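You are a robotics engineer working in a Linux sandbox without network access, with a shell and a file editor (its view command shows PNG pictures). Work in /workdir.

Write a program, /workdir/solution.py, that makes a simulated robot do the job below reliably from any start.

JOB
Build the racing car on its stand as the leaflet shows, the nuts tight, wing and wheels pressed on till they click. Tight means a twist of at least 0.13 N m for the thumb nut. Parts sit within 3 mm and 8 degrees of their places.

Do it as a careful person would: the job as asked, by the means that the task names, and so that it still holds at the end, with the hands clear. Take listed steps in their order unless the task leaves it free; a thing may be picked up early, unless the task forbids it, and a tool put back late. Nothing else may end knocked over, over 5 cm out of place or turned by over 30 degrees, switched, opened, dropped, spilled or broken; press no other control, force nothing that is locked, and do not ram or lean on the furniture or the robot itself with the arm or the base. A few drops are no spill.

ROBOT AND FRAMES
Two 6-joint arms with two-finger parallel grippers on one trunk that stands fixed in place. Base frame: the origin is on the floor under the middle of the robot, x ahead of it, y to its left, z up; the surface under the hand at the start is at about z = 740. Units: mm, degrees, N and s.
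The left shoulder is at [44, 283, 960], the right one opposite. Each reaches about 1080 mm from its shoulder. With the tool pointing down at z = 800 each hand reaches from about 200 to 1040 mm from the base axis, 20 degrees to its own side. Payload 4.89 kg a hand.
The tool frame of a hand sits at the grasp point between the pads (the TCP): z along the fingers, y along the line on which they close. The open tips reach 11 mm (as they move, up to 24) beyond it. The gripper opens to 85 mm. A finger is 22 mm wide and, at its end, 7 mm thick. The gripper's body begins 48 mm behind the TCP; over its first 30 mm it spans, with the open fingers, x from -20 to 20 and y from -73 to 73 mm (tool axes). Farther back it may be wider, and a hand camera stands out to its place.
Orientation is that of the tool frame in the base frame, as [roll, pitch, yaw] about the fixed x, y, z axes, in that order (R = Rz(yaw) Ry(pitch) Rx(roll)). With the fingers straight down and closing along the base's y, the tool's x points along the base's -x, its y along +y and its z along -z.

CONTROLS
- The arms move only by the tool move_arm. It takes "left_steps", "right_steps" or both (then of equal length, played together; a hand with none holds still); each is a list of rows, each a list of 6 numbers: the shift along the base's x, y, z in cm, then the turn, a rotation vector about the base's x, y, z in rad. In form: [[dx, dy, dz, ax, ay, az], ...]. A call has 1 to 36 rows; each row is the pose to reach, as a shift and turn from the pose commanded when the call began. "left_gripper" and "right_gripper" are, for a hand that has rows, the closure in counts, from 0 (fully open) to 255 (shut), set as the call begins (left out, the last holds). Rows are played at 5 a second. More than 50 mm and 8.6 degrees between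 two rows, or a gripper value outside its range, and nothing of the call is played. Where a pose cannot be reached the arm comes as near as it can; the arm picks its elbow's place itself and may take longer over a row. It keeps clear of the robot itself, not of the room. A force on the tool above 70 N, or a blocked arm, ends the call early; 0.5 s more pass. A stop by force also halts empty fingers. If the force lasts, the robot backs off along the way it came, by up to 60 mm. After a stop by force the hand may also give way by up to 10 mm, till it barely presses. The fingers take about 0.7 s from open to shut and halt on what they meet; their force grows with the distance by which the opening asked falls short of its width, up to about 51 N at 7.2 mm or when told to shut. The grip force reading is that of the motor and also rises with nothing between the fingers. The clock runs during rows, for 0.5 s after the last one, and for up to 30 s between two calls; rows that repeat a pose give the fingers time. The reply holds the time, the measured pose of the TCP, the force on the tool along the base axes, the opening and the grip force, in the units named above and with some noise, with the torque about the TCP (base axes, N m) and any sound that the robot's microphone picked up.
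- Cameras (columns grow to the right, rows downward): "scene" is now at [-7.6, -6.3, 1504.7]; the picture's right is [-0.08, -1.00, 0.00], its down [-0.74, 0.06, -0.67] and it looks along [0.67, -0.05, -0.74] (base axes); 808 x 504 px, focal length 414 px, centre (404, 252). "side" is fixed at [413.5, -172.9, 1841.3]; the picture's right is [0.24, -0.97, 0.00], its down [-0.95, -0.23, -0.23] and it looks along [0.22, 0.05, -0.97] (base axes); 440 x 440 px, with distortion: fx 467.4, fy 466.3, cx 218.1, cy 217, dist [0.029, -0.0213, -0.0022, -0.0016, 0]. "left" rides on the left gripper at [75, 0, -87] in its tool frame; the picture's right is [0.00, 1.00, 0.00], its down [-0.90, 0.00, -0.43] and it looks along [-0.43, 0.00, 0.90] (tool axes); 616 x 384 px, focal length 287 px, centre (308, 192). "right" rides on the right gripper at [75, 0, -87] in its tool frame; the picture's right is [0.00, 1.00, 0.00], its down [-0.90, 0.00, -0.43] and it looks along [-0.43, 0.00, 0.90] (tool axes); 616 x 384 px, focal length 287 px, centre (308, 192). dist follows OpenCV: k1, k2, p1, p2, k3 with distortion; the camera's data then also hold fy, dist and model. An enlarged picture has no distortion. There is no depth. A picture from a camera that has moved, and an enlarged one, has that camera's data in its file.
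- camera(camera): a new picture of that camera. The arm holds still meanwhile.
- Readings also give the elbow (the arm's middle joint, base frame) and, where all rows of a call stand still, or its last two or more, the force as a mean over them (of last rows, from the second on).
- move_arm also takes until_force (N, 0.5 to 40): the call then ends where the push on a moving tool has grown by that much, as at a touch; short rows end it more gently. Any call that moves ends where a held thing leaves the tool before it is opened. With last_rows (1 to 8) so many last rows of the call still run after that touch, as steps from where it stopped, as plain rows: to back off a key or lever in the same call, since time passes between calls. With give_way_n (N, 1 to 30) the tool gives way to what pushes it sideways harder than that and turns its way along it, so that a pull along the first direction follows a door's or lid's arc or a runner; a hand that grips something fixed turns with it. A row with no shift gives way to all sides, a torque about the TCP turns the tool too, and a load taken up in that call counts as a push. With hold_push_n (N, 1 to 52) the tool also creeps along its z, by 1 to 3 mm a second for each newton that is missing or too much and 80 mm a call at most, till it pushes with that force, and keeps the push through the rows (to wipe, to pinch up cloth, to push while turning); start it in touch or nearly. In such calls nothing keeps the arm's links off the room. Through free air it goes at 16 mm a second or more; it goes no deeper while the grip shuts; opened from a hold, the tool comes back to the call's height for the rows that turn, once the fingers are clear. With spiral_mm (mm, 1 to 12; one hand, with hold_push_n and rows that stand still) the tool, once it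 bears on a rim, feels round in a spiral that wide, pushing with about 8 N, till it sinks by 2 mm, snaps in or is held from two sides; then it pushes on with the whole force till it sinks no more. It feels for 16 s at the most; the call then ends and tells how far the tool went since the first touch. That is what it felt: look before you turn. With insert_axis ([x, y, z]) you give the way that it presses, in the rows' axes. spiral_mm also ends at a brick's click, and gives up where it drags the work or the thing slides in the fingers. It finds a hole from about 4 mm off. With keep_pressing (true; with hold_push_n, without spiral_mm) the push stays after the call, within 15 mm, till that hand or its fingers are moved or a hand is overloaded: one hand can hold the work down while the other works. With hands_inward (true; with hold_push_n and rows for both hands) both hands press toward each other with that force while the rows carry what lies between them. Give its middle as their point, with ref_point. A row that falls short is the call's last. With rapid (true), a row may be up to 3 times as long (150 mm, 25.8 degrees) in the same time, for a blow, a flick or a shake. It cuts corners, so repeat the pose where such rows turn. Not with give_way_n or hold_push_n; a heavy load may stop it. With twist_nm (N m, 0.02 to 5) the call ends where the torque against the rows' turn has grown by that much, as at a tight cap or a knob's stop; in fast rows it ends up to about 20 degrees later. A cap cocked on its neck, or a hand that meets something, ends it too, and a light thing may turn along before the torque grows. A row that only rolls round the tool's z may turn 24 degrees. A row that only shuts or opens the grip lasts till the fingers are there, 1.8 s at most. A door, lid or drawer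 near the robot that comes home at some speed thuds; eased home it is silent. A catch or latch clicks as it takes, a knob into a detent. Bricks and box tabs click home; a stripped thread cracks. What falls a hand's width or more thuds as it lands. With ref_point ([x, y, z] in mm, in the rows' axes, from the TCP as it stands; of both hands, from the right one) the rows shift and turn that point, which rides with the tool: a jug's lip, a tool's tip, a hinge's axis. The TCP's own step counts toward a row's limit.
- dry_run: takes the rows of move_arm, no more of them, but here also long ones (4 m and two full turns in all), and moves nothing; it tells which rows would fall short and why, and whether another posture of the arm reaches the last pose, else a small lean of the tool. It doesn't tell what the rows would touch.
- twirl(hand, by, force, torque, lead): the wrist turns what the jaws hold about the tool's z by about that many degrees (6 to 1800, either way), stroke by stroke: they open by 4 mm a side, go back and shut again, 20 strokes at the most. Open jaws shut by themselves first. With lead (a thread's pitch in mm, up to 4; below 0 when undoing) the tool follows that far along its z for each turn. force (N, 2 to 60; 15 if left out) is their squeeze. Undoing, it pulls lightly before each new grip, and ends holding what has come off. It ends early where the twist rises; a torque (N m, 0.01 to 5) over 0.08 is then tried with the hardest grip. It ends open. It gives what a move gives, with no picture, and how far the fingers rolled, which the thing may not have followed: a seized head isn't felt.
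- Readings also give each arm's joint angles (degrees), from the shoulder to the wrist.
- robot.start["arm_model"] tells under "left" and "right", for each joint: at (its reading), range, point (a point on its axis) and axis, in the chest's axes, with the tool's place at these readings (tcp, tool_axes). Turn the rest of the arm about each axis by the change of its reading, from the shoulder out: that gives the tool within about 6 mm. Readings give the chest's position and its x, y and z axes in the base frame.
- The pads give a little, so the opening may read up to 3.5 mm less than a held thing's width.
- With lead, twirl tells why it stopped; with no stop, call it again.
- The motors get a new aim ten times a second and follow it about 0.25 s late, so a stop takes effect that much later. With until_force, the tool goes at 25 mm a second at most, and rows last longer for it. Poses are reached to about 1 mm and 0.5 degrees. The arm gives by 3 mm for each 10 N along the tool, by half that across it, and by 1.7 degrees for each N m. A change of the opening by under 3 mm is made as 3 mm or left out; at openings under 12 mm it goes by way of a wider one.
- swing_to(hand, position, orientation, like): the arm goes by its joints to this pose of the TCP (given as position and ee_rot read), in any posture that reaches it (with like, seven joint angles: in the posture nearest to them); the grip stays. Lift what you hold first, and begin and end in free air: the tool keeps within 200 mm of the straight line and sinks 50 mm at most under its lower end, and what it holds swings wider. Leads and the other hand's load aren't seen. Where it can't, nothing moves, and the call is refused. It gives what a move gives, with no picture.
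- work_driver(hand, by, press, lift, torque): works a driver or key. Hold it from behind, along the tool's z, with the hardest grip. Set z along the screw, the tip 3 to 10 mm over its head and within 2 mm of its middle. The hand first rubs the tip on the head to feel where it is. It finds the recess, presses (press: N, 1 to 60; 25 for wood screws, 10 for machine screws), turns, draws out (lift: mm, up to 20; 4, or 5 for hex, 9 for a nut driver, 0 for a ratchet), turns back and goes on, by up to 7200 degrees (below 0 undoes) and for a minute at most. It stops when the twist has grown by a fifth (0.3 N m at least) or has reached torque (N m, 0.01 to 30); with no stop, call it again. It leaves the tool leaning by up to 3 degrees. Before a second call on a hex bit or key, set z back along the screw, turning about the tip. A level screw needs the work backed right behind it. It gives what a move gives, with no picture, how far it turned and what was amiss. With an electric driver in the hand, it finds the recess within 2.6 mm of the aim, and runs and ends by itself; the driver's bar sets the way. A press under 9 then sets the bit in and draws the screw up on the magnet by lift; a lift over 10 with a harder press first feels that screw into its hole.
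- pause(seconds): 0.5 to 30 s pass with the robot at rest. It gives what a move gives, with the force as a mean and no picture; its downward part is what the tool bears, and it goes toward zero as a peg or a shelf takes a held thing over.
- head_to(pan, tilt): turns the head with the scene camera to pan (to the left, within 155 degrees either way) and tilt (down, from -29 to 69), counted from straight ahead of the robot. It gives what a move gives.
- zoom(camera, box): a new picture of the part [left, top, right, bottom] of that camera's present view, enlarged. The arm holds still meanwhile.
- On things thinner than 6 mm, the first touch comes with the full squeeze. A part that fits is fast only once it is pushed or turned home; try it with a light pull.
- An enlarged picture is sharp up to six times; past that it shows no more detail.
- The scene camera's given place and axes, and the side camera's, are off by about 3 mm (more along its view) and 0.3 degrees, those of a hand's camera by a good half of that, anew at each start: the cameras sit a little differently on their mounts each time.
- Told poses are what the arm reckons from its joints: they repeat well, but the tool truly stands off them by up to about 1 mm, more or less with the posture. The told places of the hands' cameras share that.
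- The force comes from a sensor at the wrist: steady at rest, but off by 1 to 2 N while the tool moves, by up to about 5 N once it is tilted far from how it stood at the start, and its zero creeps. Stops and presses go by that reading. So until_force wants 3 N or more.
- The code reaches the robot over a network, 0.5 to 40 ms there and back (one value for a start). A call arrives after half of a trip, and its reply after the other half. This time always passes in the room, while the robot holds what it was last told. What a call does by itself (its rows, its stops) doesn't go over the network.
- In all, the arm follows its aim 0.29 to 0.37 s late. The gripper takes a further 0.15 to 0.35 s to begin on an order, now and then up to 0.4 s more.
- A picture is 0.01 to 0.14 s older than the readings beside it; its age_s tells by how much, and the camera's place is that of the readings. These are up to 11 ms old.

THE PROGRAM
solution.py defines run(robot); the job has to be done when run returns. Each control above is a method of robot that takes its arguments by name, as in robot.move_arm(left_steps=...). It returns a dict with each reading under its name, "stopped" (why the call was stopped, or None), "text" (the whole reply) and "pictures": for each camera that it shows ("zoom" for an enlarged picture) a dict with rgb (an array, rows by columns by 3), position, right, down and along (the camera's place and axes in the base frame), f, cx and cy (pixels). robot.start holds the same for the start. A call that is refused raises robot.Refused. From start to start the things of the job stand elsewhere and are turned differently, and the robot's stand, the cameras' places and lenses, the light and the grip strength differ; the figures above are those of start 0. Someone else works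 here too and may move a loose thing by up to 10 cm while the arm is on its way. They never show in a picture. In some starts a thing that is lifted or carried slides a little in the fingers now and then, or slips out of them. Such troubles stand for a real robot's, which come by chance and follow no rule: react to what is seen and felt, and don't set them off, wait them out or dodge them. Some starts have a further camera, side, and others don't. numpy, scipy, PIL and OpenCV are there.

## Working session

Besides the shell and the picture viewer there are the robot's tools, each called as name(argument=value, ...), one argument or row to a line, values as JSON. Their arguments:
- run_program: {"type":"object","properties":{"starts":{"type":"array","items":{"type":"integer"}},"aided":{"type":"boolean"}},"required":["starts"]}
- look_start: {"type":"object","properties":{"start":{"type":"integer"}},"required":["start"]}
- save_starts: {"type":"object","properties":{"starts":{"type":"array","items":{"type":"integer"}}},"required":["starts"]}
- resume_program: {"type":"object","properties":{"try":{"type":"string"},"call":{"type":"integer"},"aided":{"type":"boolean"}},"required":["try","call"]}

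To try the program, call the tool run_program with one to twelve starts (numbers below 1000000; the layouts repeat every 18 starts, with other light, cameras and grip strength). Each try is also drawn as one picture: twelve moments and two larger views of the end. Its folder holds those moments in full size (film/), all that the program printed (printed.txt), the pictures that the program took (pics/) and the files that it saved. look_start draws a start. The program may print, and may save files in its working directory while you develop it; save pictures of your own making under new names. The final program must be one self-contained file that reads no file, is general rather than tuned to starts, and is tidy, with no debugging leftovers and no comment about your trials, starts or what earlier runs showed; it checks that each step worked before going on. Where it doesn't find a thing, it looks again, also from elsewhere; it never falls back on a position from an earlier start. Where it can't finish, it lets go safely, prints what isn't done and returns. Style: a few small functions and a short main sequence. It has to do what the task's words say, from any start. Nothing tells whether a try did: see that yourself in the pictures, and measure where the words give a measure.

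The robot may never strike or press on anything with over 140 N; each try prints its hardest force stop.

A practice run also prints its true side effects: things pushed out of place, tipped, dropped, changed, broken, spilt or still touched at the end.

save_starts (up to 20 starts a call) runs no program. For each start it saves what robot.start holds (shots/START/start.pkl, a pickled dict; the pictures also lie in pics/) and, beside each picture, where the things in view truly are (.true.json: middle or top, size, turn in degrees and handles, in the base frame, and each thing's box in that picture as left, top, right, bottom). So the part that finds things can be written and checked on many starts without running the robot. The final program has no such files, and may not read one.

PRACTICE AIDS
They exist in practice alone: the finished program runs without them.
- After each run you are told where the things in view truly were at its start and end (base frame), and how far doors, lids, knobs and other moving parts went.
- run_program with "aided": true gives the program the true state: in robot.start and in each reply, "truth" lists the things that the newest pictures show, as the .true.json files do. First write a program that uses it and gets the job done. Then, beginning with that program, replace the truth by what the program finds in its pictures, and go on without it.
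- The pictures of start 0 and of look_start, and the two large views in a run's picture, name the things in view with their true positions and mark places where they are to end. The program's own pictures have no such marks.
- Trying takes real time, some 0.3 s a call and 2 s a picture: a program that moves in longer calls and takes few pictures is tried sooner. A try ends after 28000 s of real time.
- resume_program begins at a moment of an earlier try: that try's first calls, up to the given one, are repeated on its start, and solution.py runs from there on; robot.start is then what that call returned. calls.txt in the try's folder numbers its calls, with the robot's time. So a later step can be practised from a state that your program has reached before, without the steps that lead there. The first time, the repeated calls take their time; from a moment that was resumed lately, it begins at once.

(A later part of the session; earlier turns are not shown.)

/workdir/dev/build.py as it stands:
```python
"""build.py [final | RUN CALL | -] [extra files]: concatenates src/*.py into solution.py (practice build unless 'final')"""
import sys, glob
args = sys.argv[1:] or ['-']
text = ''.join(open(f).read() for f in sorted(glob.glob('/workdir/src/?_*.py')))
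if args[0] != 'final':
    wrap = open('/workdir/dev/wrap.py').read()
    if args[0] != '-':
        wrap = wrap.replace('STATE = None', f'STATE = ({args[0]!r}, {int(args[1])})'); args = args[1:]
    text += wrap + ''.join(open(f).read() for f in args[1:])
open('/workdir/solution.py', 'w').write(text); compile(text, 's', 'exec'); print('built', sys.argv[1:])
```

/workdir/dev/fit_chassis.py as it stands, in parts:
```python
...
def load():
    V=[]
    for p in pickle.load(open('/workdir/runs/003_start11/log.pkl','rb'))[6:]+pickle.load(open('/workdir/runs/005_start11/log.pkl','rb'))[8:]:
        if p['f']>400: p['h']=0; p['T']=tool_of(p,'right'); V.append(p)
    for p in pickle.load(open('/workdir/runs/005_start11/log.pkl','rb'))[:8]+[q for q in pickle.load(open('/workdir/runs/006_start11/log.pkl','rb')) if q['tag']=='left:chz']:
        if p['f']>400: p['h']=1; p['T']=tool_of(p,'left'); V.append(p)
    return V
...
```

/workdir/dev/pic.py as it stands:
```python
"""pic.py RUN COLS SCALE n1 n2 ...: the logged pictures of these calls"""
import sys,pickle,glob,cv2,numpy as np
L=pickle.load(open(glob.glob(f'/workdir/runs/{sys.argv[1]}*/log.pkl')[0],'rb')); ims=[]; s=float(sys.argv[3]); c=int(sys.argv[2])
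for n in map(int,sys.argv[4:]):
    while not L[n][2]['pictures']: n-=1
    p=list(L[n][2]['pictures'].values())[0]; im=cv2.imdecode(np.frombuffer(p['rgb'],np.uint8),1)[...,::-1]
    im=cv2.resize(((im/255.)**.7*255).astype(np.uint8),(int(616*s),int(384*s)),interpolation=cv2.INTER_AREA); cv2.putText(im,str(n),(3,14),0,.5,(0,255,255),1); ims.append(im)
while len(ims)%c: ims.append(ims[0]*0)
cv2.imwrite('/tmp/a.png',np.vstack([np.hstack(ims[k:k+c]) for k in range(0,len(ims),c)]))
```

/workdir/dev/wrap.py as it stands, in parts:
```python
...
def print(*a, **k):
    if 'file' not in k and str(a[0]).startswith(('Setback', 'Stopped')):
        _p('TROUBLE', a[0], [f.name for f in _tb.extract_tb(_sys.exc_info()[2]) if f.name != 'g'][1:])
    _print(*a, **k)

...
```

View /tmp/a.png

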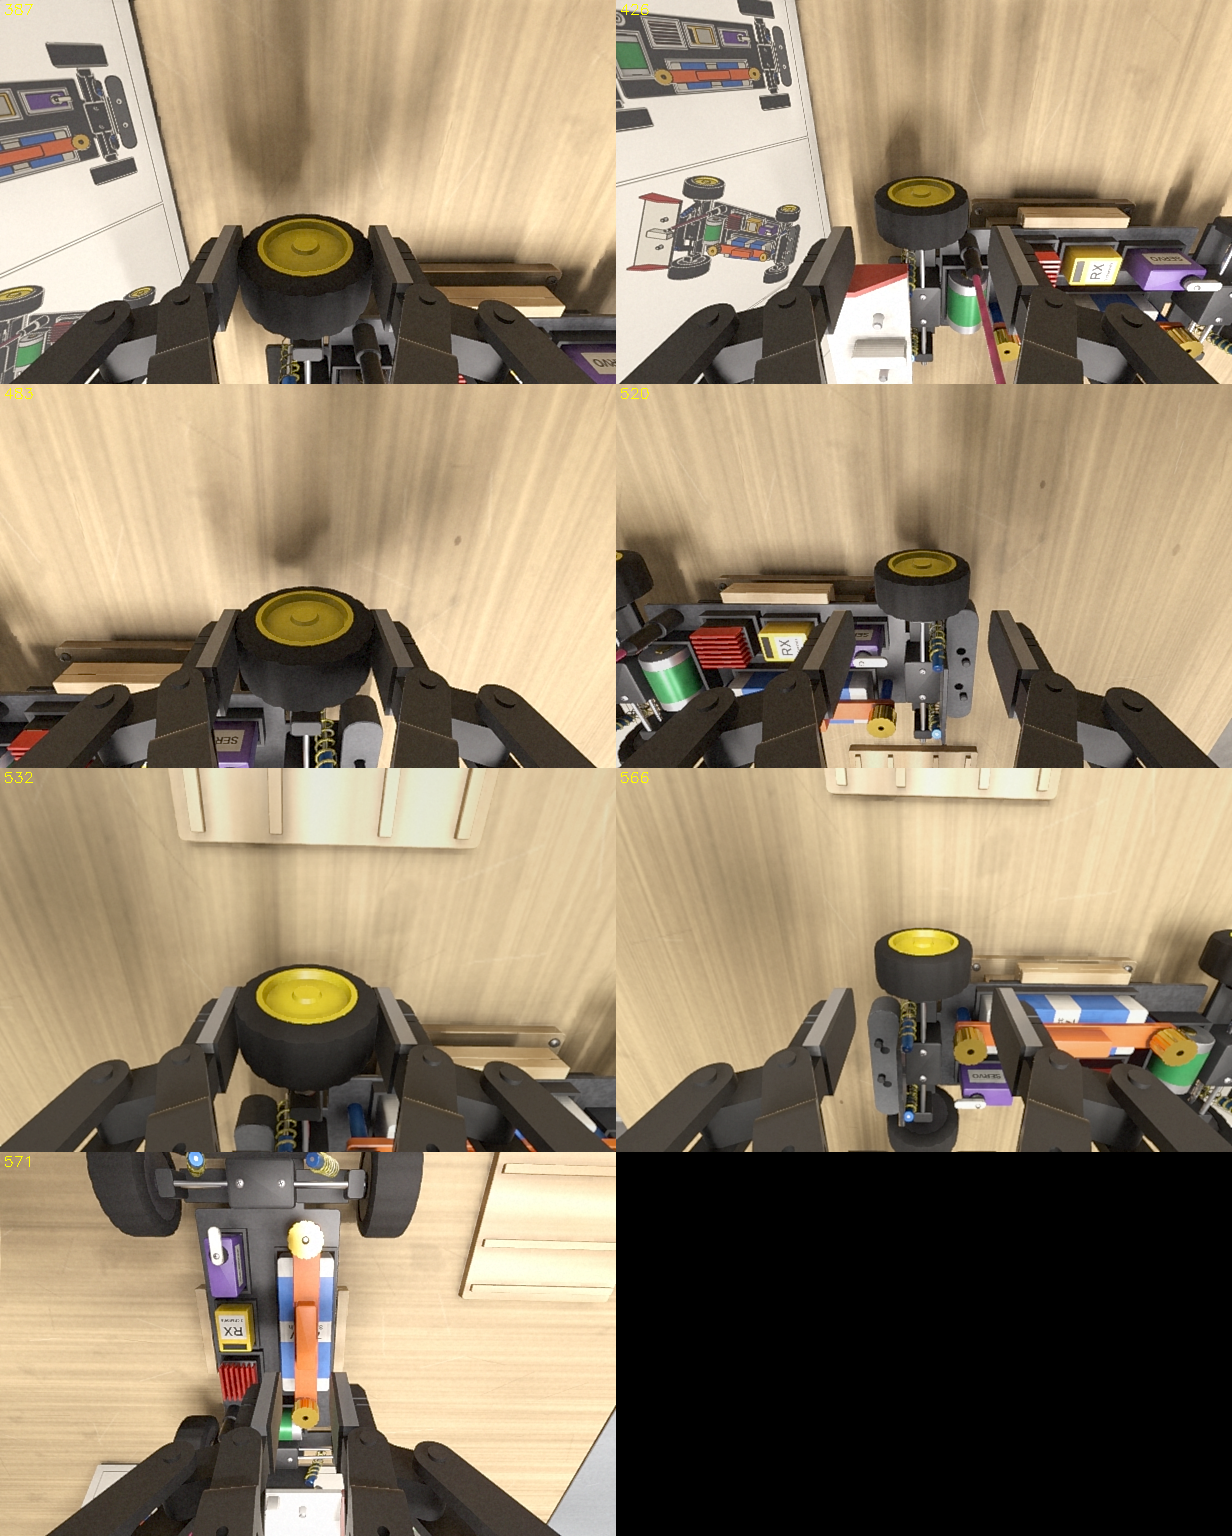

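```bash
cd /workdir/dev && python3 - <<'EOF'
import pickle,numpy as np
np.set_printoptions(suppress=True,linewidth=200,precision=1)
L=pickle.load(open('/workdir/runs/023_start9/log.pkl','rb'))
for n in range(472,523):
    name,a,r=L[n]
    t=[(t['centre'],t.get('yaw'),t.get('tilt')) for t in r.get('truth') or [] if 'bumper' in t['name']]
    print(n,name,r.get('t'),[k for k in a if 'steps' in k or 'grip' in k],t,r.get('heard'),r.get('left_position'),r.get('right_position'),r.get('left_contact_force'),r.get('right_contact_force'))
EOF
python3 pic.py 023 2 1 484 521 533 567; ls ../runs/023_start9/film
```

```text
472 zoom None [] [([591.0, 8.0, 791.0], 90.0, 0)] None None None None None
473 move_arm 1038.6 ['left_steps'] [([591.0, 8.0, 791.0], 90.0, 0)] None [399.9, 519.8, 1099.3] [821.6, -91.5, 861.8] [0.7, 0.7, -0.9] [2.2, -0.1, 0.6]
474 move_arm 1043.0 ['right_steps', 'right_gripper'] [([591.0, 8.0, 791.0], 90.0, 0)] None [400.3, 519.6, 1099.3] [585.8, 194.4, 841.8] [0.5, 0.7, -0.5] [0.6, -0.1, 0.5]
475 pause 1044.0 [] [([591.0, 8.0, 791.0], 90.0, 0)] None [400.3, 519.5, 1099.3] [585.8, 194.4, 841.9] [0.4, 0.9, -0.4] [0.6, -0.1, 0.7]
476 zoom None [] [([591.0, 8.0, 791.0], 90.0, 0)] None None None None None
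477 move_arm 1045.2 ['right_steps'] [([591.0, 8.0, 791.0], 90.0, 0)] None [400.3, 519.6, 1099.3] [587.0, 192.6, 841.8] [0.9, 1.3, -0.7] [0.5, -0.1, -0.1]
478 move_arm 1048.7 ['right_steps'] [([591.0, 8.0, 791.0], 90.0, 0)] None [400.3, 519.6, 1099.3] [587.1, 192.7, 787.5] [0.3, 0.9, -0.9] [1.3, -0.6, 0.8]
479 move_arm 1051.0 ['right_steps', 'right_gripper'] [([591.0, 8.0, 791.0], 90.0, 0)] None [400.3, 519.6, 1099.3] [587.0, 192.8, 787.7] [0.4, 1.0, -1.0] [1.1, -0.6, 0.7]
480 move_arm 1052.5 ['right_steps'] [([591.0, 8.0, 791.0], 90.0, 0)] None [400.3, 519.6, 1099.3] [586.8, 193.0, 842.0] [0.3, 1.1, -0.7] [0.4, -0.6, -1.0]
481 move_arm 1056.1 ['right_steps'] [([591.0, 8.0, 791.0], 90.0, 0)] None [400.1, 519.8, 1099.3] [621.0, -85.8, 808.1] [0.3, 0.9, -0.3] [0.8, -0.4, 0.2]
482 pause 1057.1 [] [([591.0, 8.0, 791.0], 90.0, 0)] None [400.1, 519.8, 1099.3] [621.0, -85.8, 808.1] [0.5, 0.8, -0.4] [0.7, -0.5, 0.1]
483 camera None [] [([591.0, 8.0, 791.0], 90.0, 0)] None None None None None
484 zoom None [] [([591.0, 8.0, 791.0], 90.0, 0)] None None None None None
485 move_arm 1058.8 ['right_steps'] [([591.0, 8.0, 791.0], 90.0, 0)] None [400.1, 519.7, 1099.3] [621.3, -77.4, 807.7] [0.2, 1.3, -0.1] [0.8, -0.8, -0.1]
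486 move_arm 1059.9 ['right_steps'] [([591.0, 8.0, 791.0], 90.0, 0)] None [400.1, 519.7, 1099.3] [621.3, -77.5, 808.6] [0.6, 0.9, -0.2] [0.7, -0.6, -0.5]
487 move_arm 1061.0 ['right_steps'] [([591.0, 8.0, 791.0], 90.0, 0)] None [400.1, 519.7, 1099.3] [621.1, -77.5, 807.6] [0.2, 0.7, -0.6] [1.1, -0.8, -0.2]
488 move_arm 1062.1 ['right_steps'] [([591.0, 8.0, 791.0], 90.0, 0)] None [400.1, 519.7, 1099.3] [621.2, -78.5, 808.5] [0.3, 0.7, -0.2] [0.8, -0.6, 0.0]
489 move_arm 1065.8 ['right_steps'] [([591.0, 8.0, 791.0], 90.0, 0)] None [400.1, 519.7, 1099.3] [620.6, -63.7, 807.7] [0.3, 0.6, -0.9] [0.7, -0.7, -0.7]
490 move_arm 1069.3 ['left_steps', 'left_gripper'] [([591.0, 8.0, 791.0], 90.0, 0)] None [619.1, 100.7, 861.3] [620.5, -63.2, 807.9] [0.4, 0.9, -0.6] [0.4, -0.6, -0.6]
491 move_arm 1072.7 ['left_steps'] [([591.0, 8.0, 791.0], 90.0, 0)] None [619.3, 100.9, 811.6] [620.5, -63.6, 807.8] [0.3, 0.5, -0.9] [0.4, -0.8, -0.8]
492 pause 1073.7 [] [([591.0, 8.0, 791.0], 90.0, 0)] None [619.3, 100.9, 811.7] [620.5, -63.6, 807.8] [0.2, 0.4, -1.0] [0.5, -0.9, -0.4]
493 move_arm 1075.9 ['left_steps'] [([591.0, 8.0, 791.0], 90.0, 0)] None [618.7, 96.2, 811.6] [620.5, -63.6, 807.9] [1.0, 1.7, -1.2] [0.5, -0.7, -0.3]
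494 move_arm 1077.2 ['right_steps', 'left_steps'] [([591.0, 8.0, 791.0], 90.0, 0)] None [618.7, 96.3, 811.6] [620.5, -63.6, 807.9] [0.6, 1.2, -1.1] [0.5, -0.8, -0.3]
495 move_arm 1078.5 ['right_steps', 'left_steps'] [([591.0, 8.0, 791.0], 90.0, 0)] None [618.7, 96.2, 811.6] [620.7, -63.0, 808.0] [0.0, 4.1, -0.9] [0.4, -1.9, -0.5]
496 move_arm 1079.8 ['right_steps', 'left_steps'] [([591.0, 8.0, 791.0], 90.0, 0)] None [618.7, 96.2, 811.6] [620.7, -62.9, 807.9] [0.2, 4.2, -0.5] [0.5, -4.8, -0.5]
497 move_arm 1081.2 ['right_steps', 'left_steps'] [([591.0, 8.0, 791.0], 90.0, 0)] None [618.9, 96.0, 811.1] [620.7, -62.9, 807.9] [-0.1, 7.1, -0.4] [0.7, -4.8, -0.6]
498 move_arm 1082.5 ['right_steps', 'left_steps'] [([591.0, 8.0, 791.0], 90.0, 0)] None [618.9, 96.0, 811.1] [620.7, -62.8, 807.7] [-0.3, 7.7, -0.9] [0.8, -7.4, -0.5]
499 move_arm 1083.8 ['right_steps', 'left_steps'] [([591.0, 8.0, 791.0], 90.0, 0)] None [618.9, 95.9, 811.1] [620.7, -62.8, 807.7] [-0.8, 10.2, -0.3] [0.8, -7.6, -0.5]
500 move_arm 1085.1 ['right_steps', 'left_steps'] [([591.0, 8.0, 791.0], 90.0, 0)] None [618.9, 95.9, 811.1] [620.8, -62.7, 807.6] [-0.5, 10.3, -0.5] [0.4, -10.4, 0.5]
501 move_arm 1086.4 ['right_steps', 'left_steps'] [([591.0, 8.0, 791.0], 90.0, 0)] None [619.0, 95.8, 811.2] [620.8, -62.3, 807.7] [-1.1, 16.0, 0.1] [0.1, -16.5, 0.8]
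502 move_arm 1087.7 ['right_steps', 'left_steps'] [([591.0, 8.0, 791.0], 90.0, 0)] None [619.0, 95.8, 811.2] [620.9, -62.3, 807.7] [-1.1, 16.2, -0.1] [0.4, -16.4, 0.6]
503 move_arm 1089.0 ['right_steps', 'left_steps'] [([591.0, 8.0, 791.0], 90.0, 0)] None [619.0, 95.6, 811.3] [620.9, -62.1, 807.7] [0.1, 21.8, 0.1] [-0.1, -19.9, 0.8]
504 move_arm 1090.3 ['right_steps', 'left_steps'] [([591.0, 8.0, 791.0], 90.0, 0)] None [619.0, 95.5, 811.3] [620.9, -61.9, 807.7] [-0.4, 25.3, 2.0] [0.0, -23.1, 1.4]
505 move_arm 1091.6 ['right_steps', 'left_steps'] [([591.0, 8.0, 791.0], 90.0, 0)] None [619.0, 95.6, 811.4] [620.4, -61.7, 807.9] [-1.0, 27.8, 0.2] [2.1, -25.5, -0.7]
506 move_arm 1092.9 ['right_steps', 'left_steps'] [([591.0, 8.0, 791.0], 90.0, 0)] None [619.0, 95.5, 811.4] [620.6, -61.4, 807.8] [-0.8, 30.9, 0.3] [-0.3, -29.6, 1.8]
507 move_arm 1094.2 ['right_steps', 'left_steps'] [([591.0, 8.0, 791.0], 90.0, 0)] snap [618.9, 95.4, 811.3] [620.6, -61.0, 808.1] [-1.2, 34.1, 0.8] [0.1, -31.4, 0.2]
508 move_arm 1095.5 ['right_steps', 'left_steps'] [([591.0, 8.0, 791.0], 90.0, 0)] None [618.9, 95.4, 811.3] [620.6, -61.0, 808.1] [-1.4, 34.5, 0.5] [2.3, -32.2, 1.5]
509 move_arm 1096.8 ['right_steps', 'left_steps'] [([591.0, 8.0, 791.0], 90.0, 0)] None [619.0, 95.5, 811.3] [620.6, -61.0, 808.0] [0.1, 28.4, -2.5] [0.4, -26.5, -0.8]
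510 move_arm 1098.2 ['right_steps', 'left_steps'] [([594.0, 1.0, 795.0], 91.0, 0)] None [618.3, 95.7, 811.8] [620.1, -61.0, 808.7] [0.2, 13.3, -3.5] [1.7, -14.1, -0.3]
511 move_arm 1099.5 ['right_steps', 'left_steps'] [([594.0, 1.0, 795.0], 91.0, 0)] None [618.3, 95.8, 811.6] [620.1, -61.1, 808.5] [0.2, 7.7, -3.6] [0.6, -8.0, -0.2]
512 move_arm 1100.8 ['right_steps', 'left_steps'] [([594.0, 1.0, 795.0], 91.0, 0)] None [618.3, 95.9, 811.5] [620.1, -61.1, 808.5] [0.6, 4.5, -3.5] [1.0, -4.8, 0.1]
513 move_arm 1102.1 ['right_steps', 'left_steps'] [([594.0, 1.0, 795.0], 91.0, 0)] None [618.3, 95.9, 811.6] [620.1, -61.1, 808.4] [0.4, 4.4, -1.1] [1.2, -1.6, -0.3]
514 move_arm 1103.4 ['right_steps', 'left_steps'] [([594.0, 1.0, 795.0], 91.0, 0)] None [618.2, 96.2, 812.3] [620.1, -61.2, 808.4] [0.4, 2.6, -1.2] [0.6, -0.4, -0.8]
515 move_arm 1104.7 ['left_steps'] [([594.0, 1.0, 795.0], 91.0, 0)] None [618.1, 100.6, 812.4] [619.9, -61.0, 807.8] [0.4, 0.9, -0.8] [0.8, -0.3, -1.3]
516 move_arm 1106.8 ['right_steps', 'right_gripper'] [([594.0, 1.0, 794.0], 91.0, 0)] None [618.1, 100.6, 812.3] [619.9, -61.0, 807.8] [0.4, 0.7, -0.9] [0.9, -0.8, -0.2]
517 move_arm 1108.3 ['right_steps'] [([594.0, 1.0, 794.0], 91.0, 0)] None [618.1, 100.6, 812.3] [620.0, -61.1, 862.9] [0.4, 0.7, -1.2] [0.5, -0.4, -0.3]
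518 move_arm 1109.8 ['left_steps'] [([594.0, 1.0, 794.0], 91.0, 0)] None [618.6, 101.5, 861.8] [620.0, -61.0, 862.8] [0.4, 0.5, -1.2] [0.3, -0.3, -0.2]
519 pause 1110.8 [] [([594.0, 1.0, 794.0], 91.0, 0)] None [618.5, 101.4, 861.8] [620.1, -61.0, 862.8] [0.5, 0.8, -1.7] [0.7, -0.3, -0.3]
520 camera None [] [([594.0, 1.0, 794.0], 91.0, 0)] None None None None None
521 zoom None [] [([594.0, 1.0, 794.0], 91.0, 0)] None None None None None
522 move_arm 1115.1 ['right_steps'] [([594.0, 1.0, 794.0], 91.0, 0)] None [618.6, 101.2, 861.7] [399.6, -519.7, 1100.0] [0.4, 0.7, -1.1] [1.0, 0.2, 0.0]
00_852s.png
01_897s.png
02_897s.png
03_945s.png
04_996s.png
05_996s.png
06_1049s.png
07_1049s.png
08_1105s.png
09_1163s.png
10_1163s.png
11_1192s.png
```

View /tmp/a.png

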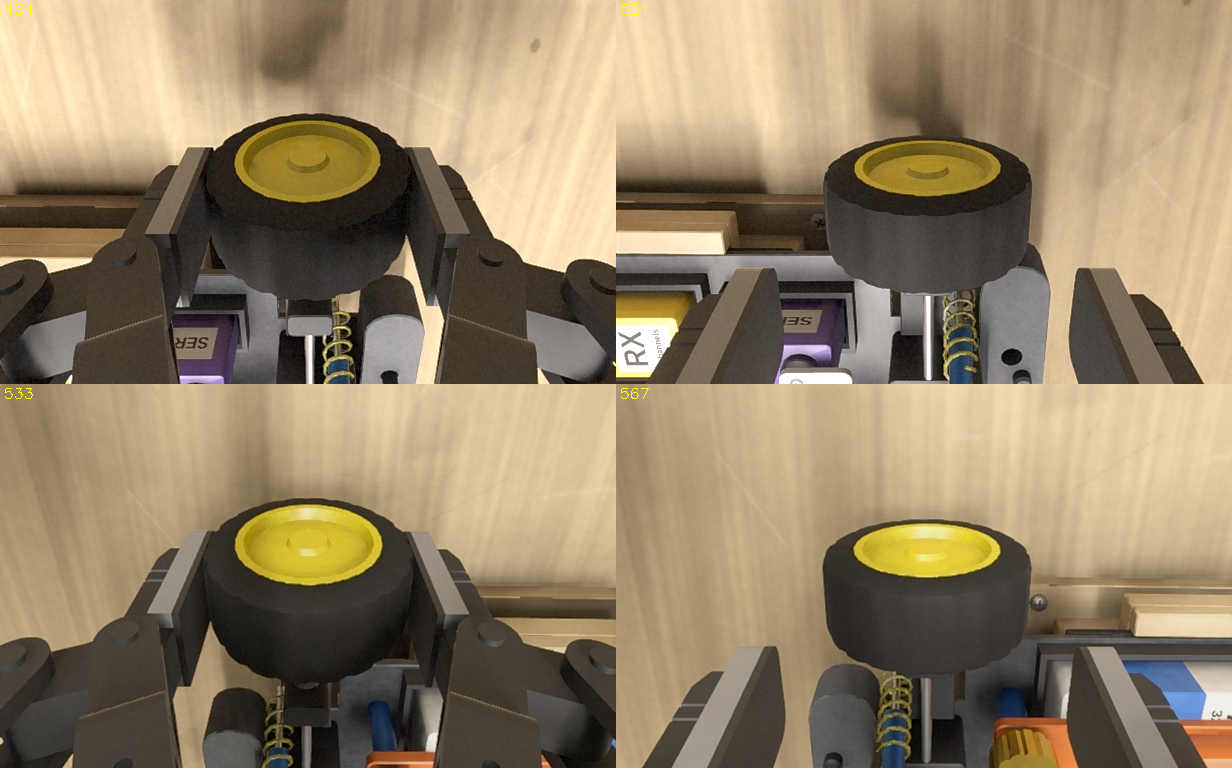

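```bash
cd /workdir
cat > solution.py <<'EOF'
import pickle, numpy as np
def run(robot):
    L=pickle.load(open('/workdir/runs/023_start9/log.pkl','rb'))
    def show(tag,r): print(tag,r.get('t'),[(t['name'][-6:],t['centre'],t.get('yaw'),t.get('tilt')) for t in r.get('truth') or [] if 'bumper' in t['name']],r.get('heard'),r.get('left_contact_force'),r.get('right_contact_force'))
    show('start',robot.start)
    show('cam',robot.camera(camera='right'))
    for n in range(510,519):
        name,a,_=L[n]
        show(n,getattr(robot,name)(**a))
    show('cam',robot.camera(camera='right'))
    print([t for t in robot.camera(camera='right')['truth'] if 'bumper' in t['name']])
EOF
```

```text
(no output)
```

resume_program(
  try="023_start9",
  call=509,
  aided=true,
)

```text
start 9: the program ran to its end; ended at 1110 s after 12 calls; force stops 0; side effects: none; picture: runs/024_start9/film.png
truly, at the start (base frame, mm): car battery middle [634.0, 350.0, 751.0], turned -84.0 degrees; finned controller middle [666.0, -203.0, 751.0], turned 9.0 degrees; small receiver middle [722.0, -176.0, 749.0], turned -61.0 degrees; steering servo middle [559.0, -96.0, 757.0], turned 177.0 degrees; car motor middle [570.0, -3.0, 753.0], turned -84.0 degrees; battery strap middle [775.0, 267.0, 747.0], turned -154.0 degrees; front bumper middle [577.0, -286.0, 748.0], turned -22.0 degrees; aerial tube middle [699.0, -279.0, 808.0], turned -77.0 degrees; racing wheel middle [586.0, 262.0, 776.0], turned -1.0 degrees; racing wheel middle [586.0, 194.0, 776.0], turned 180.0 degrees; racing wheel middle [670.0, 261.0, 776.0], turned -1.0 degrees; racing wheel middle [670.0, 193.0, 776.0], turned 180.0 degrees; thumb nut middle [649.0, -76.0, 746.0], turned -154.0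 degrees; thumb nut middle [845.0, -260.0, 746.0], turned -74.0 degrees; rear wing middle [767.0, -83.0, 750.0], turned -24.0 degrees; wheel board middle [627.0, 228.0, 746.0], turned -91.0 degrees
truly, at the end (base frame, mm): car battery middle [704.0, 34.0, 794.0], turned -89.0 degrees; finned controller middle [747.0, -15.0, 794.0], turned 91.0 degrees; small receiver middle [707.0, -15.0, 792.0], turned -89.0 degrees; steering servo middle [660.0, -16.0, 800.0], turned -89.0 degrees; car motor middle [788.0, 11.0, 798.0], turned -90.0 degrees; battery strap middle [703.0, 34.0, 812.0], turned -89.0 degrees; front bumper middle [591.0, 8.0, 791.0], turned 91.0 degrees; aerial tube middle [788.0, -26.0, 843.0], turned -59.0 degrees; racing wheel middle [817.0, 80.0, 796.0], turned 1.0 degrees; racing wheel middle [619.0, -60.0, 796.0], turned -179.0 degrees; racing wheel middle [671.0, 261.0, 776.0], turned 0.0 degrees; racing wheel middle [819.0, -57.0, 796.0], turned -179.0 degrees; thumb nut middle [645.0, 33.0, 815.0], turned -82.0 degrees; thumb nut middle [763.0, 35.0, 815.0], turned -58.0 degrees; rear wing middle [848.0, 12.0, 840.0], turned -89.0 degrees; car chassis middle [715.0, 10.0, 810.0], turned -89.0 degrees
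start 1096.8 [('bumper', [591.0, 8.0, 791.0], 90.0, 0)] None [0.1, 28.4, -2.5] [0.4, -26.5, -0.8]
cam None [('bumper', [591.0, 8.0, 791.0], 90.0, 0)] None None None
510 1098.2 [('bumper', [591.0, 8.0, 792.0], 91.0, 0)] None [-0.3, 14.1, -3.7] [1.6, -13.5, -0.5]
511 1099.5 [('bumper', [591.0, 8.0, 792.0], 91.0, 0)] None [-0.4, 7.6, -3.8] [0.5, -8.0, -0.1]
512 1100.8 [('bumper', [591.0, 8.0, 792.0], 91.0, 0)] None [0.0, 5.0, -3.4] [0.7, -4.7, -0.4]
513 1102.3 [('bumper', [591.0, 8.0, 792.0], 91.0, 0)] None [-0.2, 4.4, -1.1] [0.7, -0.3, -0.6]
514 1103.7 [('bumper', [591.0, 8.0, 792.0], 91.0, 0)] None [-0.1, 2.0, -1.2] [0.6, -0.4, -0.8]
515 1105.0 [('bumper', [591.0, 8.0, 792.0], 91.0, 0)] None [0.5, 0.2, -1.0] [0.7, -0.2, -1.1]
516 1107.1 [('bumper', [591.0, 8.0, 791.0], 91.0, 0)] None [0.5, 0.9, -0.9] [1.1, -0.7, -0.2]
517 1108.6 [('bumper', [591.0, 8.0, 791.0], 91.0, 0)] None [0.1, 0.5, -1.0] [0.7, -0.4, -0.3]
518 1110.1 [('bumper', [591.0, 8.0, 791.0], 91.0, 0)] None [-0.2, 0.8, -1.3] [0.8, -0.3, -0.3]
cam None [('bumper', [591.0, 8.0, 791.0], 91.0, 0)] None None None
[{'name': 'front bumper', 'centre': [591.0, 8.0, 791.0], 'size': [92.0, 20.0, 17.0], 'yaw': 91.0, 'tilt': 0, 'foot_top_z': [783.0, 800.0]}]
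```

```bash
cd /workdir
python3 dev/build.py -
```

```text
built ['-']
```

run_program(
  starts=[21,18,25,31],
  aided=true,
)

```text
start 21: the program ran to its end; ended at 1194 s after 618 calls; force stops 0; side effects: none; picture: runs/025_start21/film.png
truly, at the start (base frame, mm): car battery middle [406.0, 239.0, 751.0], turned -55.0 degrees; finned controller middle [432.0, -115.0, 751.0], turned 6.0 degrees; small receiver middle [406.0, -175.0, 749.0], turned -49.0 degrees; steering servo middle [513.0, -191.0, 757.0], turned 45.0 degrees; car motor middle [835.0, -271.0, 753.0], turned 161.0 degrees; battery strap middle [570.0, 78.0, 747.0], turned 80.0 degrees; front bumper middle [676.0, -146.0, 748.0], turned -119.0 degrees; aerial tube middle [563.0, -297.0, 808.0], turned -114.0 degrees; racing wheel middle [518.0, 214.0, 776.0], turned 2.0 degrees; racing wheel middle [521.0, 146.0, 776.0], turned -178.0 degrees; racing wheel middle [602.0, 217.0, 776.0], turned 2.0 degrees; racing wheel middle [605.0, 149.0, 776.0], turned -178.0 degrees; thumb nut middle [462.0, 60.0, 746.0], turned 9.0 degrees; thumb nut middle [585.0, -196.0, 746.0], turned 23.0 degrees; rear wing middle [715.0, -273.0, 750.0], turned -61.0 degrees; wheel board middle [561.0, 181.0, 746.0], turned -88.0 degrees
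truly, at the end (base frame, mm): car battery middle [603.0, -15.0, 794.0], turned -90.0 degrees; finned controller middle [645.0, -65.0, 794.0], turned -90.0 degrees; small receiver middle [605.0, -64.0, 792.0], turned -90.0 degrees; steering servo middle [558.0, -64.0, 800.0], turned -90.0 degrees; car motor middle [687.0, -40.0, 797.0], turned 91.0 degrees; battery strap middle [603.0, -16.0, 812.0], turned 90.0 degrees; front bumper middle [492.0, -47.0, 796.0], turned -90.0 degrees; aerial tube middle [686.0, -77.0, 843.0], turned -101.0 degrees; racing wheel middle [517.0, 29.0, 796.0], turned 0.0 degrees; racing wheel middle [717.0, -109.0, 796.0], turned 180.0 degrees; racing wheel middle [717.0, 29.0, 796.0], turned 0.0 degrees; racing wheel middle [517.0, -108.0, 796.0], turned 180.0 degrees; thumb nut middle [544.0, -15.0, 815.0], turned -3.0 degrees; thumb nut middle [662.0, -16.0, 815.0], turned 37.0 degrees; rear wing middle [747.0, -40.0, 840.0], turned -90.0 degrees; brown mailer right front ear middle [448.0, 599.0, 741.0], turned to -0.0 degrees (shut 90.0, open 0.0)
truly, parts that move: brown mailer right front ear turns from 90 (shut) to 0 (open) degrees: -0 at the start, -0 to -0 on the way, -0 at the end
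The car is built.

start 18: the program ran to its end; ended at 1330 s after 794 calls; force stops 0; side effects: none; picture: runs/025_start18/film.png
truly, at the start (base frame, mm): car battery middle [737.0, 78.0, 751.0], turned -44.0 degrees; finned controller middle [511.0, -32.0, 751.0], turned -139.0 degrees; small receiver middle [562.0, -220.0, 749.0], turned 13.0 degrees; steering servo middle [855.0, -391.0, 757.0], turned -2.0 degrees; car motor middle [815.0, -192.0, 753.0], turned -21.0 degrees; battery strap middle [582.0, 251.0, 747.0], turned -102.0 degrees; front bumper middle [683.0, -236.0, 748.0], turned -101.0 degrees; aerial tube middle [644.0, -340.0, 808.0], turned -109.0 degrees; racing wheel middle [511.0, 125.0, 776.0], turned 20.0 degrees; racing wheel middle [534.0, 61.0, 776.0], turned -160.0 degrees; racing wheel middle [590.0, 154.0, 776.0], turned 20.0 degrees; racing wheel middle [613.0, 90.0, 776.0], turned -160.0 degrees; thumb nut middle [759.0, -159.0, 746.0], turned 83.0 degrees; rear wing middle [776.0, -327.0, 750.0], turned -91.0 degrees; wheel board middle [561.0, 107.0, 746.0], turned -70.0 degrees; car chassis middle [714.0, -90.0, 811.0], turned -90.0 degrees
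truly, at the end (base frame, mm): car battery middle [703.0, -66.0, 794.0], turned -90.0 degrees; finned controller middle [745.0, -114.0, 794.0], turned -90.0 degrees; small receiver middle [704.0, -115.0, 792.0], turned -90.0 degrees; steering servo middle [657.0, -115.0, 800.0], turned -91.0 degrees; car motor middle [786.0, -90.0, 798.0], turned 89.0 degrees; battery strap middle [703.0, -65.0, 812.0], turned -90.0 degrees; front bumper middle [683.0, -236.0, 748.0], turned -101.0 degrees; aerial tube middle [644.0, -340.0, 808.0], turned -109.0 degrees; racing wheel middle [511.0, 125.0, 776.0], turned 20.0 degrees; racing wheel middle [534.0, 61.0, 776.0], turned -160.0 degrees; racing wheel middle [590.0, 154.0, 776.0], turned 20.0 degrees; racing wheel middle [613.0, 90.0, 776.0], turned -160.0 degrees; thumb nut middle [554.0, -150.0, 746.0], turned -149.0 degrees; rear wing middle [776.0, -327.0, 750.0], turned -91.0 degrees; brown mailer right front ear middle [548.0, 549.0, 741.0], turned to -0.0 degrees (shut 90.0, open 0.0); brown mailer front wall middle [547.0, 651.0, 741.0], turned to 0.0 degrees (shut 90.0, open 0.0)
truly, parts that move: brown mailer right front ear turns from 90 (shut) to 0 (open) degrees: -0 at the start, -0 to -0 on the way, -0 at the end; brown mailer front wall turns from 90 (shut) to 0 (open) degrees: 0 at the start, 0 to 0 on the way, 0 at the end
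Setback: the thumb nut cannot be found.
Setback: the thumb nut cannot be found.
Setback: the thumb nut cannot be found.
Setback: the thumb nut cannot be found.
Setback: the thumb nut cannot be found.
Setback: the thumb nut cannot be found.
Setback: the thumb nut cannot be found.
Setback: the thumb nut cannot be found.
Stopped because the thumb nut cannot be found. Not done: thumb nut, thumb nut, aerial, wing, bumper, wheel, wheel, wheel, wheel.

start 25: the program ran to its end; ended at 1383 s after 727 calls; force stops 0; side effects: none; picture: runs/025_start25/film.png
truly, at the start (base frame, mm): car battery middle [623.0, 29.0, 751.0], turned -1.0 degrees; finned controller middle [748.0, -11.0, 751.0], turned 79.0 degrees; small receiver middle [692.0, -245.0, 749.0], turned -70.0 degrees; steering servo middle [623.0, -190.0, 757.0], turned -117.0 degrees; car motor middle [788.0, 48.0, 753.0], turned 155.0 degrees; battery strap middle [668.0, 240.0, 747.0], turned -179.0 degrees; front bumper middle [513.0, -70.0, 748.0], turned -16.0 degrees; aerial tube middle [624.0, -375.0, 808.0], turned -103.0 degrees; racing wheel middle [403.0, 89.0, 776.0], turned 25.0 degrees; racing wheel middle [432.0, 28.0, 776.0], turned -155.0 degrees; racing wheel middle [479.0, 125.0, 776.0], turned 25.0 degrees; racing wheel middle [508.0, 64.0, 776.0], turned -155.0 degrees; thumb nut middle [646.0, -298.0, 746.0], turned -85.0 degrees; thumb nut middle [524.0, -220.0, 746.0], turned 127.0 degrees; rear wing middle [781.0, -258.0, 750.0], turned -108.0 degrees; aerial block middle [624.0, -375.0, 751.0], turned -103.0 degrees
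truly, at the end (base frame, mm): car battery middle [652.0, -66.0, 794.0], turned -90.0 degrees; finned controller middle [694.0, -114.0, 794.0], turned 90.0 degrees; small receiver middle [654.0, -115.0, 792.0], turned -90.0 degrees; steering servo middle [607.0, -115.0, 800.0], turned -90.0 degrees; car motor middle [736.0, -89.0, 798.0], turned 90.0 degrees; battery strap middle [653.0, -66.0, 812.0], turned -90.0 degrees; front bumper middle [539.0, -90.0, 791.0], turned 90.0 degrees; aerial tube middle [735.0, -126.0, 843.0], turned -74.0 degrees; racing wheel middle [566.0, -21.0, 796.0], turned 0.0 degrees; racing wheel middle [767.0, -158.0, 796.0], turned -180.0 degrees; racing wheel middle [766.0, -20.0, 796.0], turned 0.0 degrees; racing wheel middle [567.0, -159.0, 796.0], turned -180.0 degrees; thumb nut middle [711.0, -65.0, 815.0], turned -78.0 degrees; thumb nut middle [593.0, -66.0, 815.0], turned 126.0 degrees; rear wing middle [796.0, -89.0, 840.0], turned -90.0 degrees; brown mailer right front ear middle [498.0, 549.0, 741.0], turned to -0.0 degrees (shut 90.0, open 0.0)
truly, parts that move: brown mailer right front ear turns from 90 (shut) to 0 (open) degrees: -0 at the start, -0 to -0 on the way, -0 at the end
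The car is built.

start 31: the program ran to its end; ended at 1622 s after 795 calls; force stops 0; side effects: none; picture: runs/025_start31/film.png
truly, at the start (base frame, mm): car battery middle [431.0, 99.0, 751.0], turned 56.0 degrees; finned controller middle [536.0, 23.0, 751.0], turned -180.0 degrees; small receiver middle [542.0, -218.0, 749.0], turned 26.0 degrees; steering servo middle [509.0, -95.0, 757.0], turned 92.0 degrees; car motor middle [427.0, -208.0, 753.0], turned 147.0 degrees; battery strap middle [729.0, 260.0, 747.0], turned -112.0 degrees; front bumper middle [619.0, -136.0, 748.0], turned 36.0 degrees; aerial tube middle [710.0, -167.0, 808.0], turned -79.0 degrees; racing wheel middle [516.0, 355.0, 776.0], turned -1.0 degrees; racing wheel middle [515.0, 287.0, 776.0], turned 180.0 degrees; racing wheel middle [600.0, 354.0, 776.0], turned -1.0 degrees; racing wheel middle [599.0, 286.0, 776.0], turned 180.0 degrees; thumb nut middle [611.0, -39.0, 746.0], turned 60.0 degrees; thumb nut middle [679.0, -61.0, 746.0], turned -32.0 degrees; rear wing middle [798.0, -210.0, 750.0], turned -122.0 degrees; aerial block middle [710.0, -167.0, 751.0], turned -79.0 degrees
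truly, at the end (base frame, mm): car battery middle [652.0, 84.0, 794.0], turned 91.0 degrees; finned controller middle [694.0, 36.0, 794.0], turned 90.0 degrees; small receiver middle [654.0, 36.0, 792.0], turned -90.0 degrees; steering servo middle [607.0, 35.0, 800.0], turned -90.0 degrees; car motor middle [736.0, 61.0, 797.0], turned 90.0 degrees; battery strap middle [652.0, 83.0, 812.0], turned -90.0 degrees; front bumper middle [619.0, -136.0, 748.0], turned 36.0 degrees; aerial tube middle [710.0, -167.0, 808.0], turned -79.0 degrees; racing wheel middle [516.0, 355.0, 776.0], turned -1.0 degrees; racing wheel middle [515.0, 287.0, 776.0], turned 180.0 degrees; racing wheel middle [600.0, 354.0, 776.0], turned -1.0 degrees; racing wheel middle [599.0, 286.0, 776.0], turned 180.0 degrees; thumb nut middle [593.0, 84.0, 815.0], turned 68.0 degrees; thumb nut middle [504.0, 0.0, 746.0], turned 23.0 degrees; rear wing middle [798.0, -210.0, 750.0], turned -122.0 degrees; propeller duct middle [595.0, -458.0, 754.0], turned -90.0 degrees
Setback: the thumb nut slipped out of the fingers.
Setback: the thumb nut cannot be got at.
Setback: the thumb nut cannot be got at.
Setback: the thumb nut slipped out of the fingers.
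Setback: the thumb nut cannot be got at.
Setback: the thumb nut cannot be got at.
Setback: the thumb nut cannot be got at.
Setback: the thumb nut cannot be got at.
Stopped because the thumb nut cannot be got at. Not done: thumb nut, aerial, wing, bumper, wheel, wheel, wheel, wheel.
```

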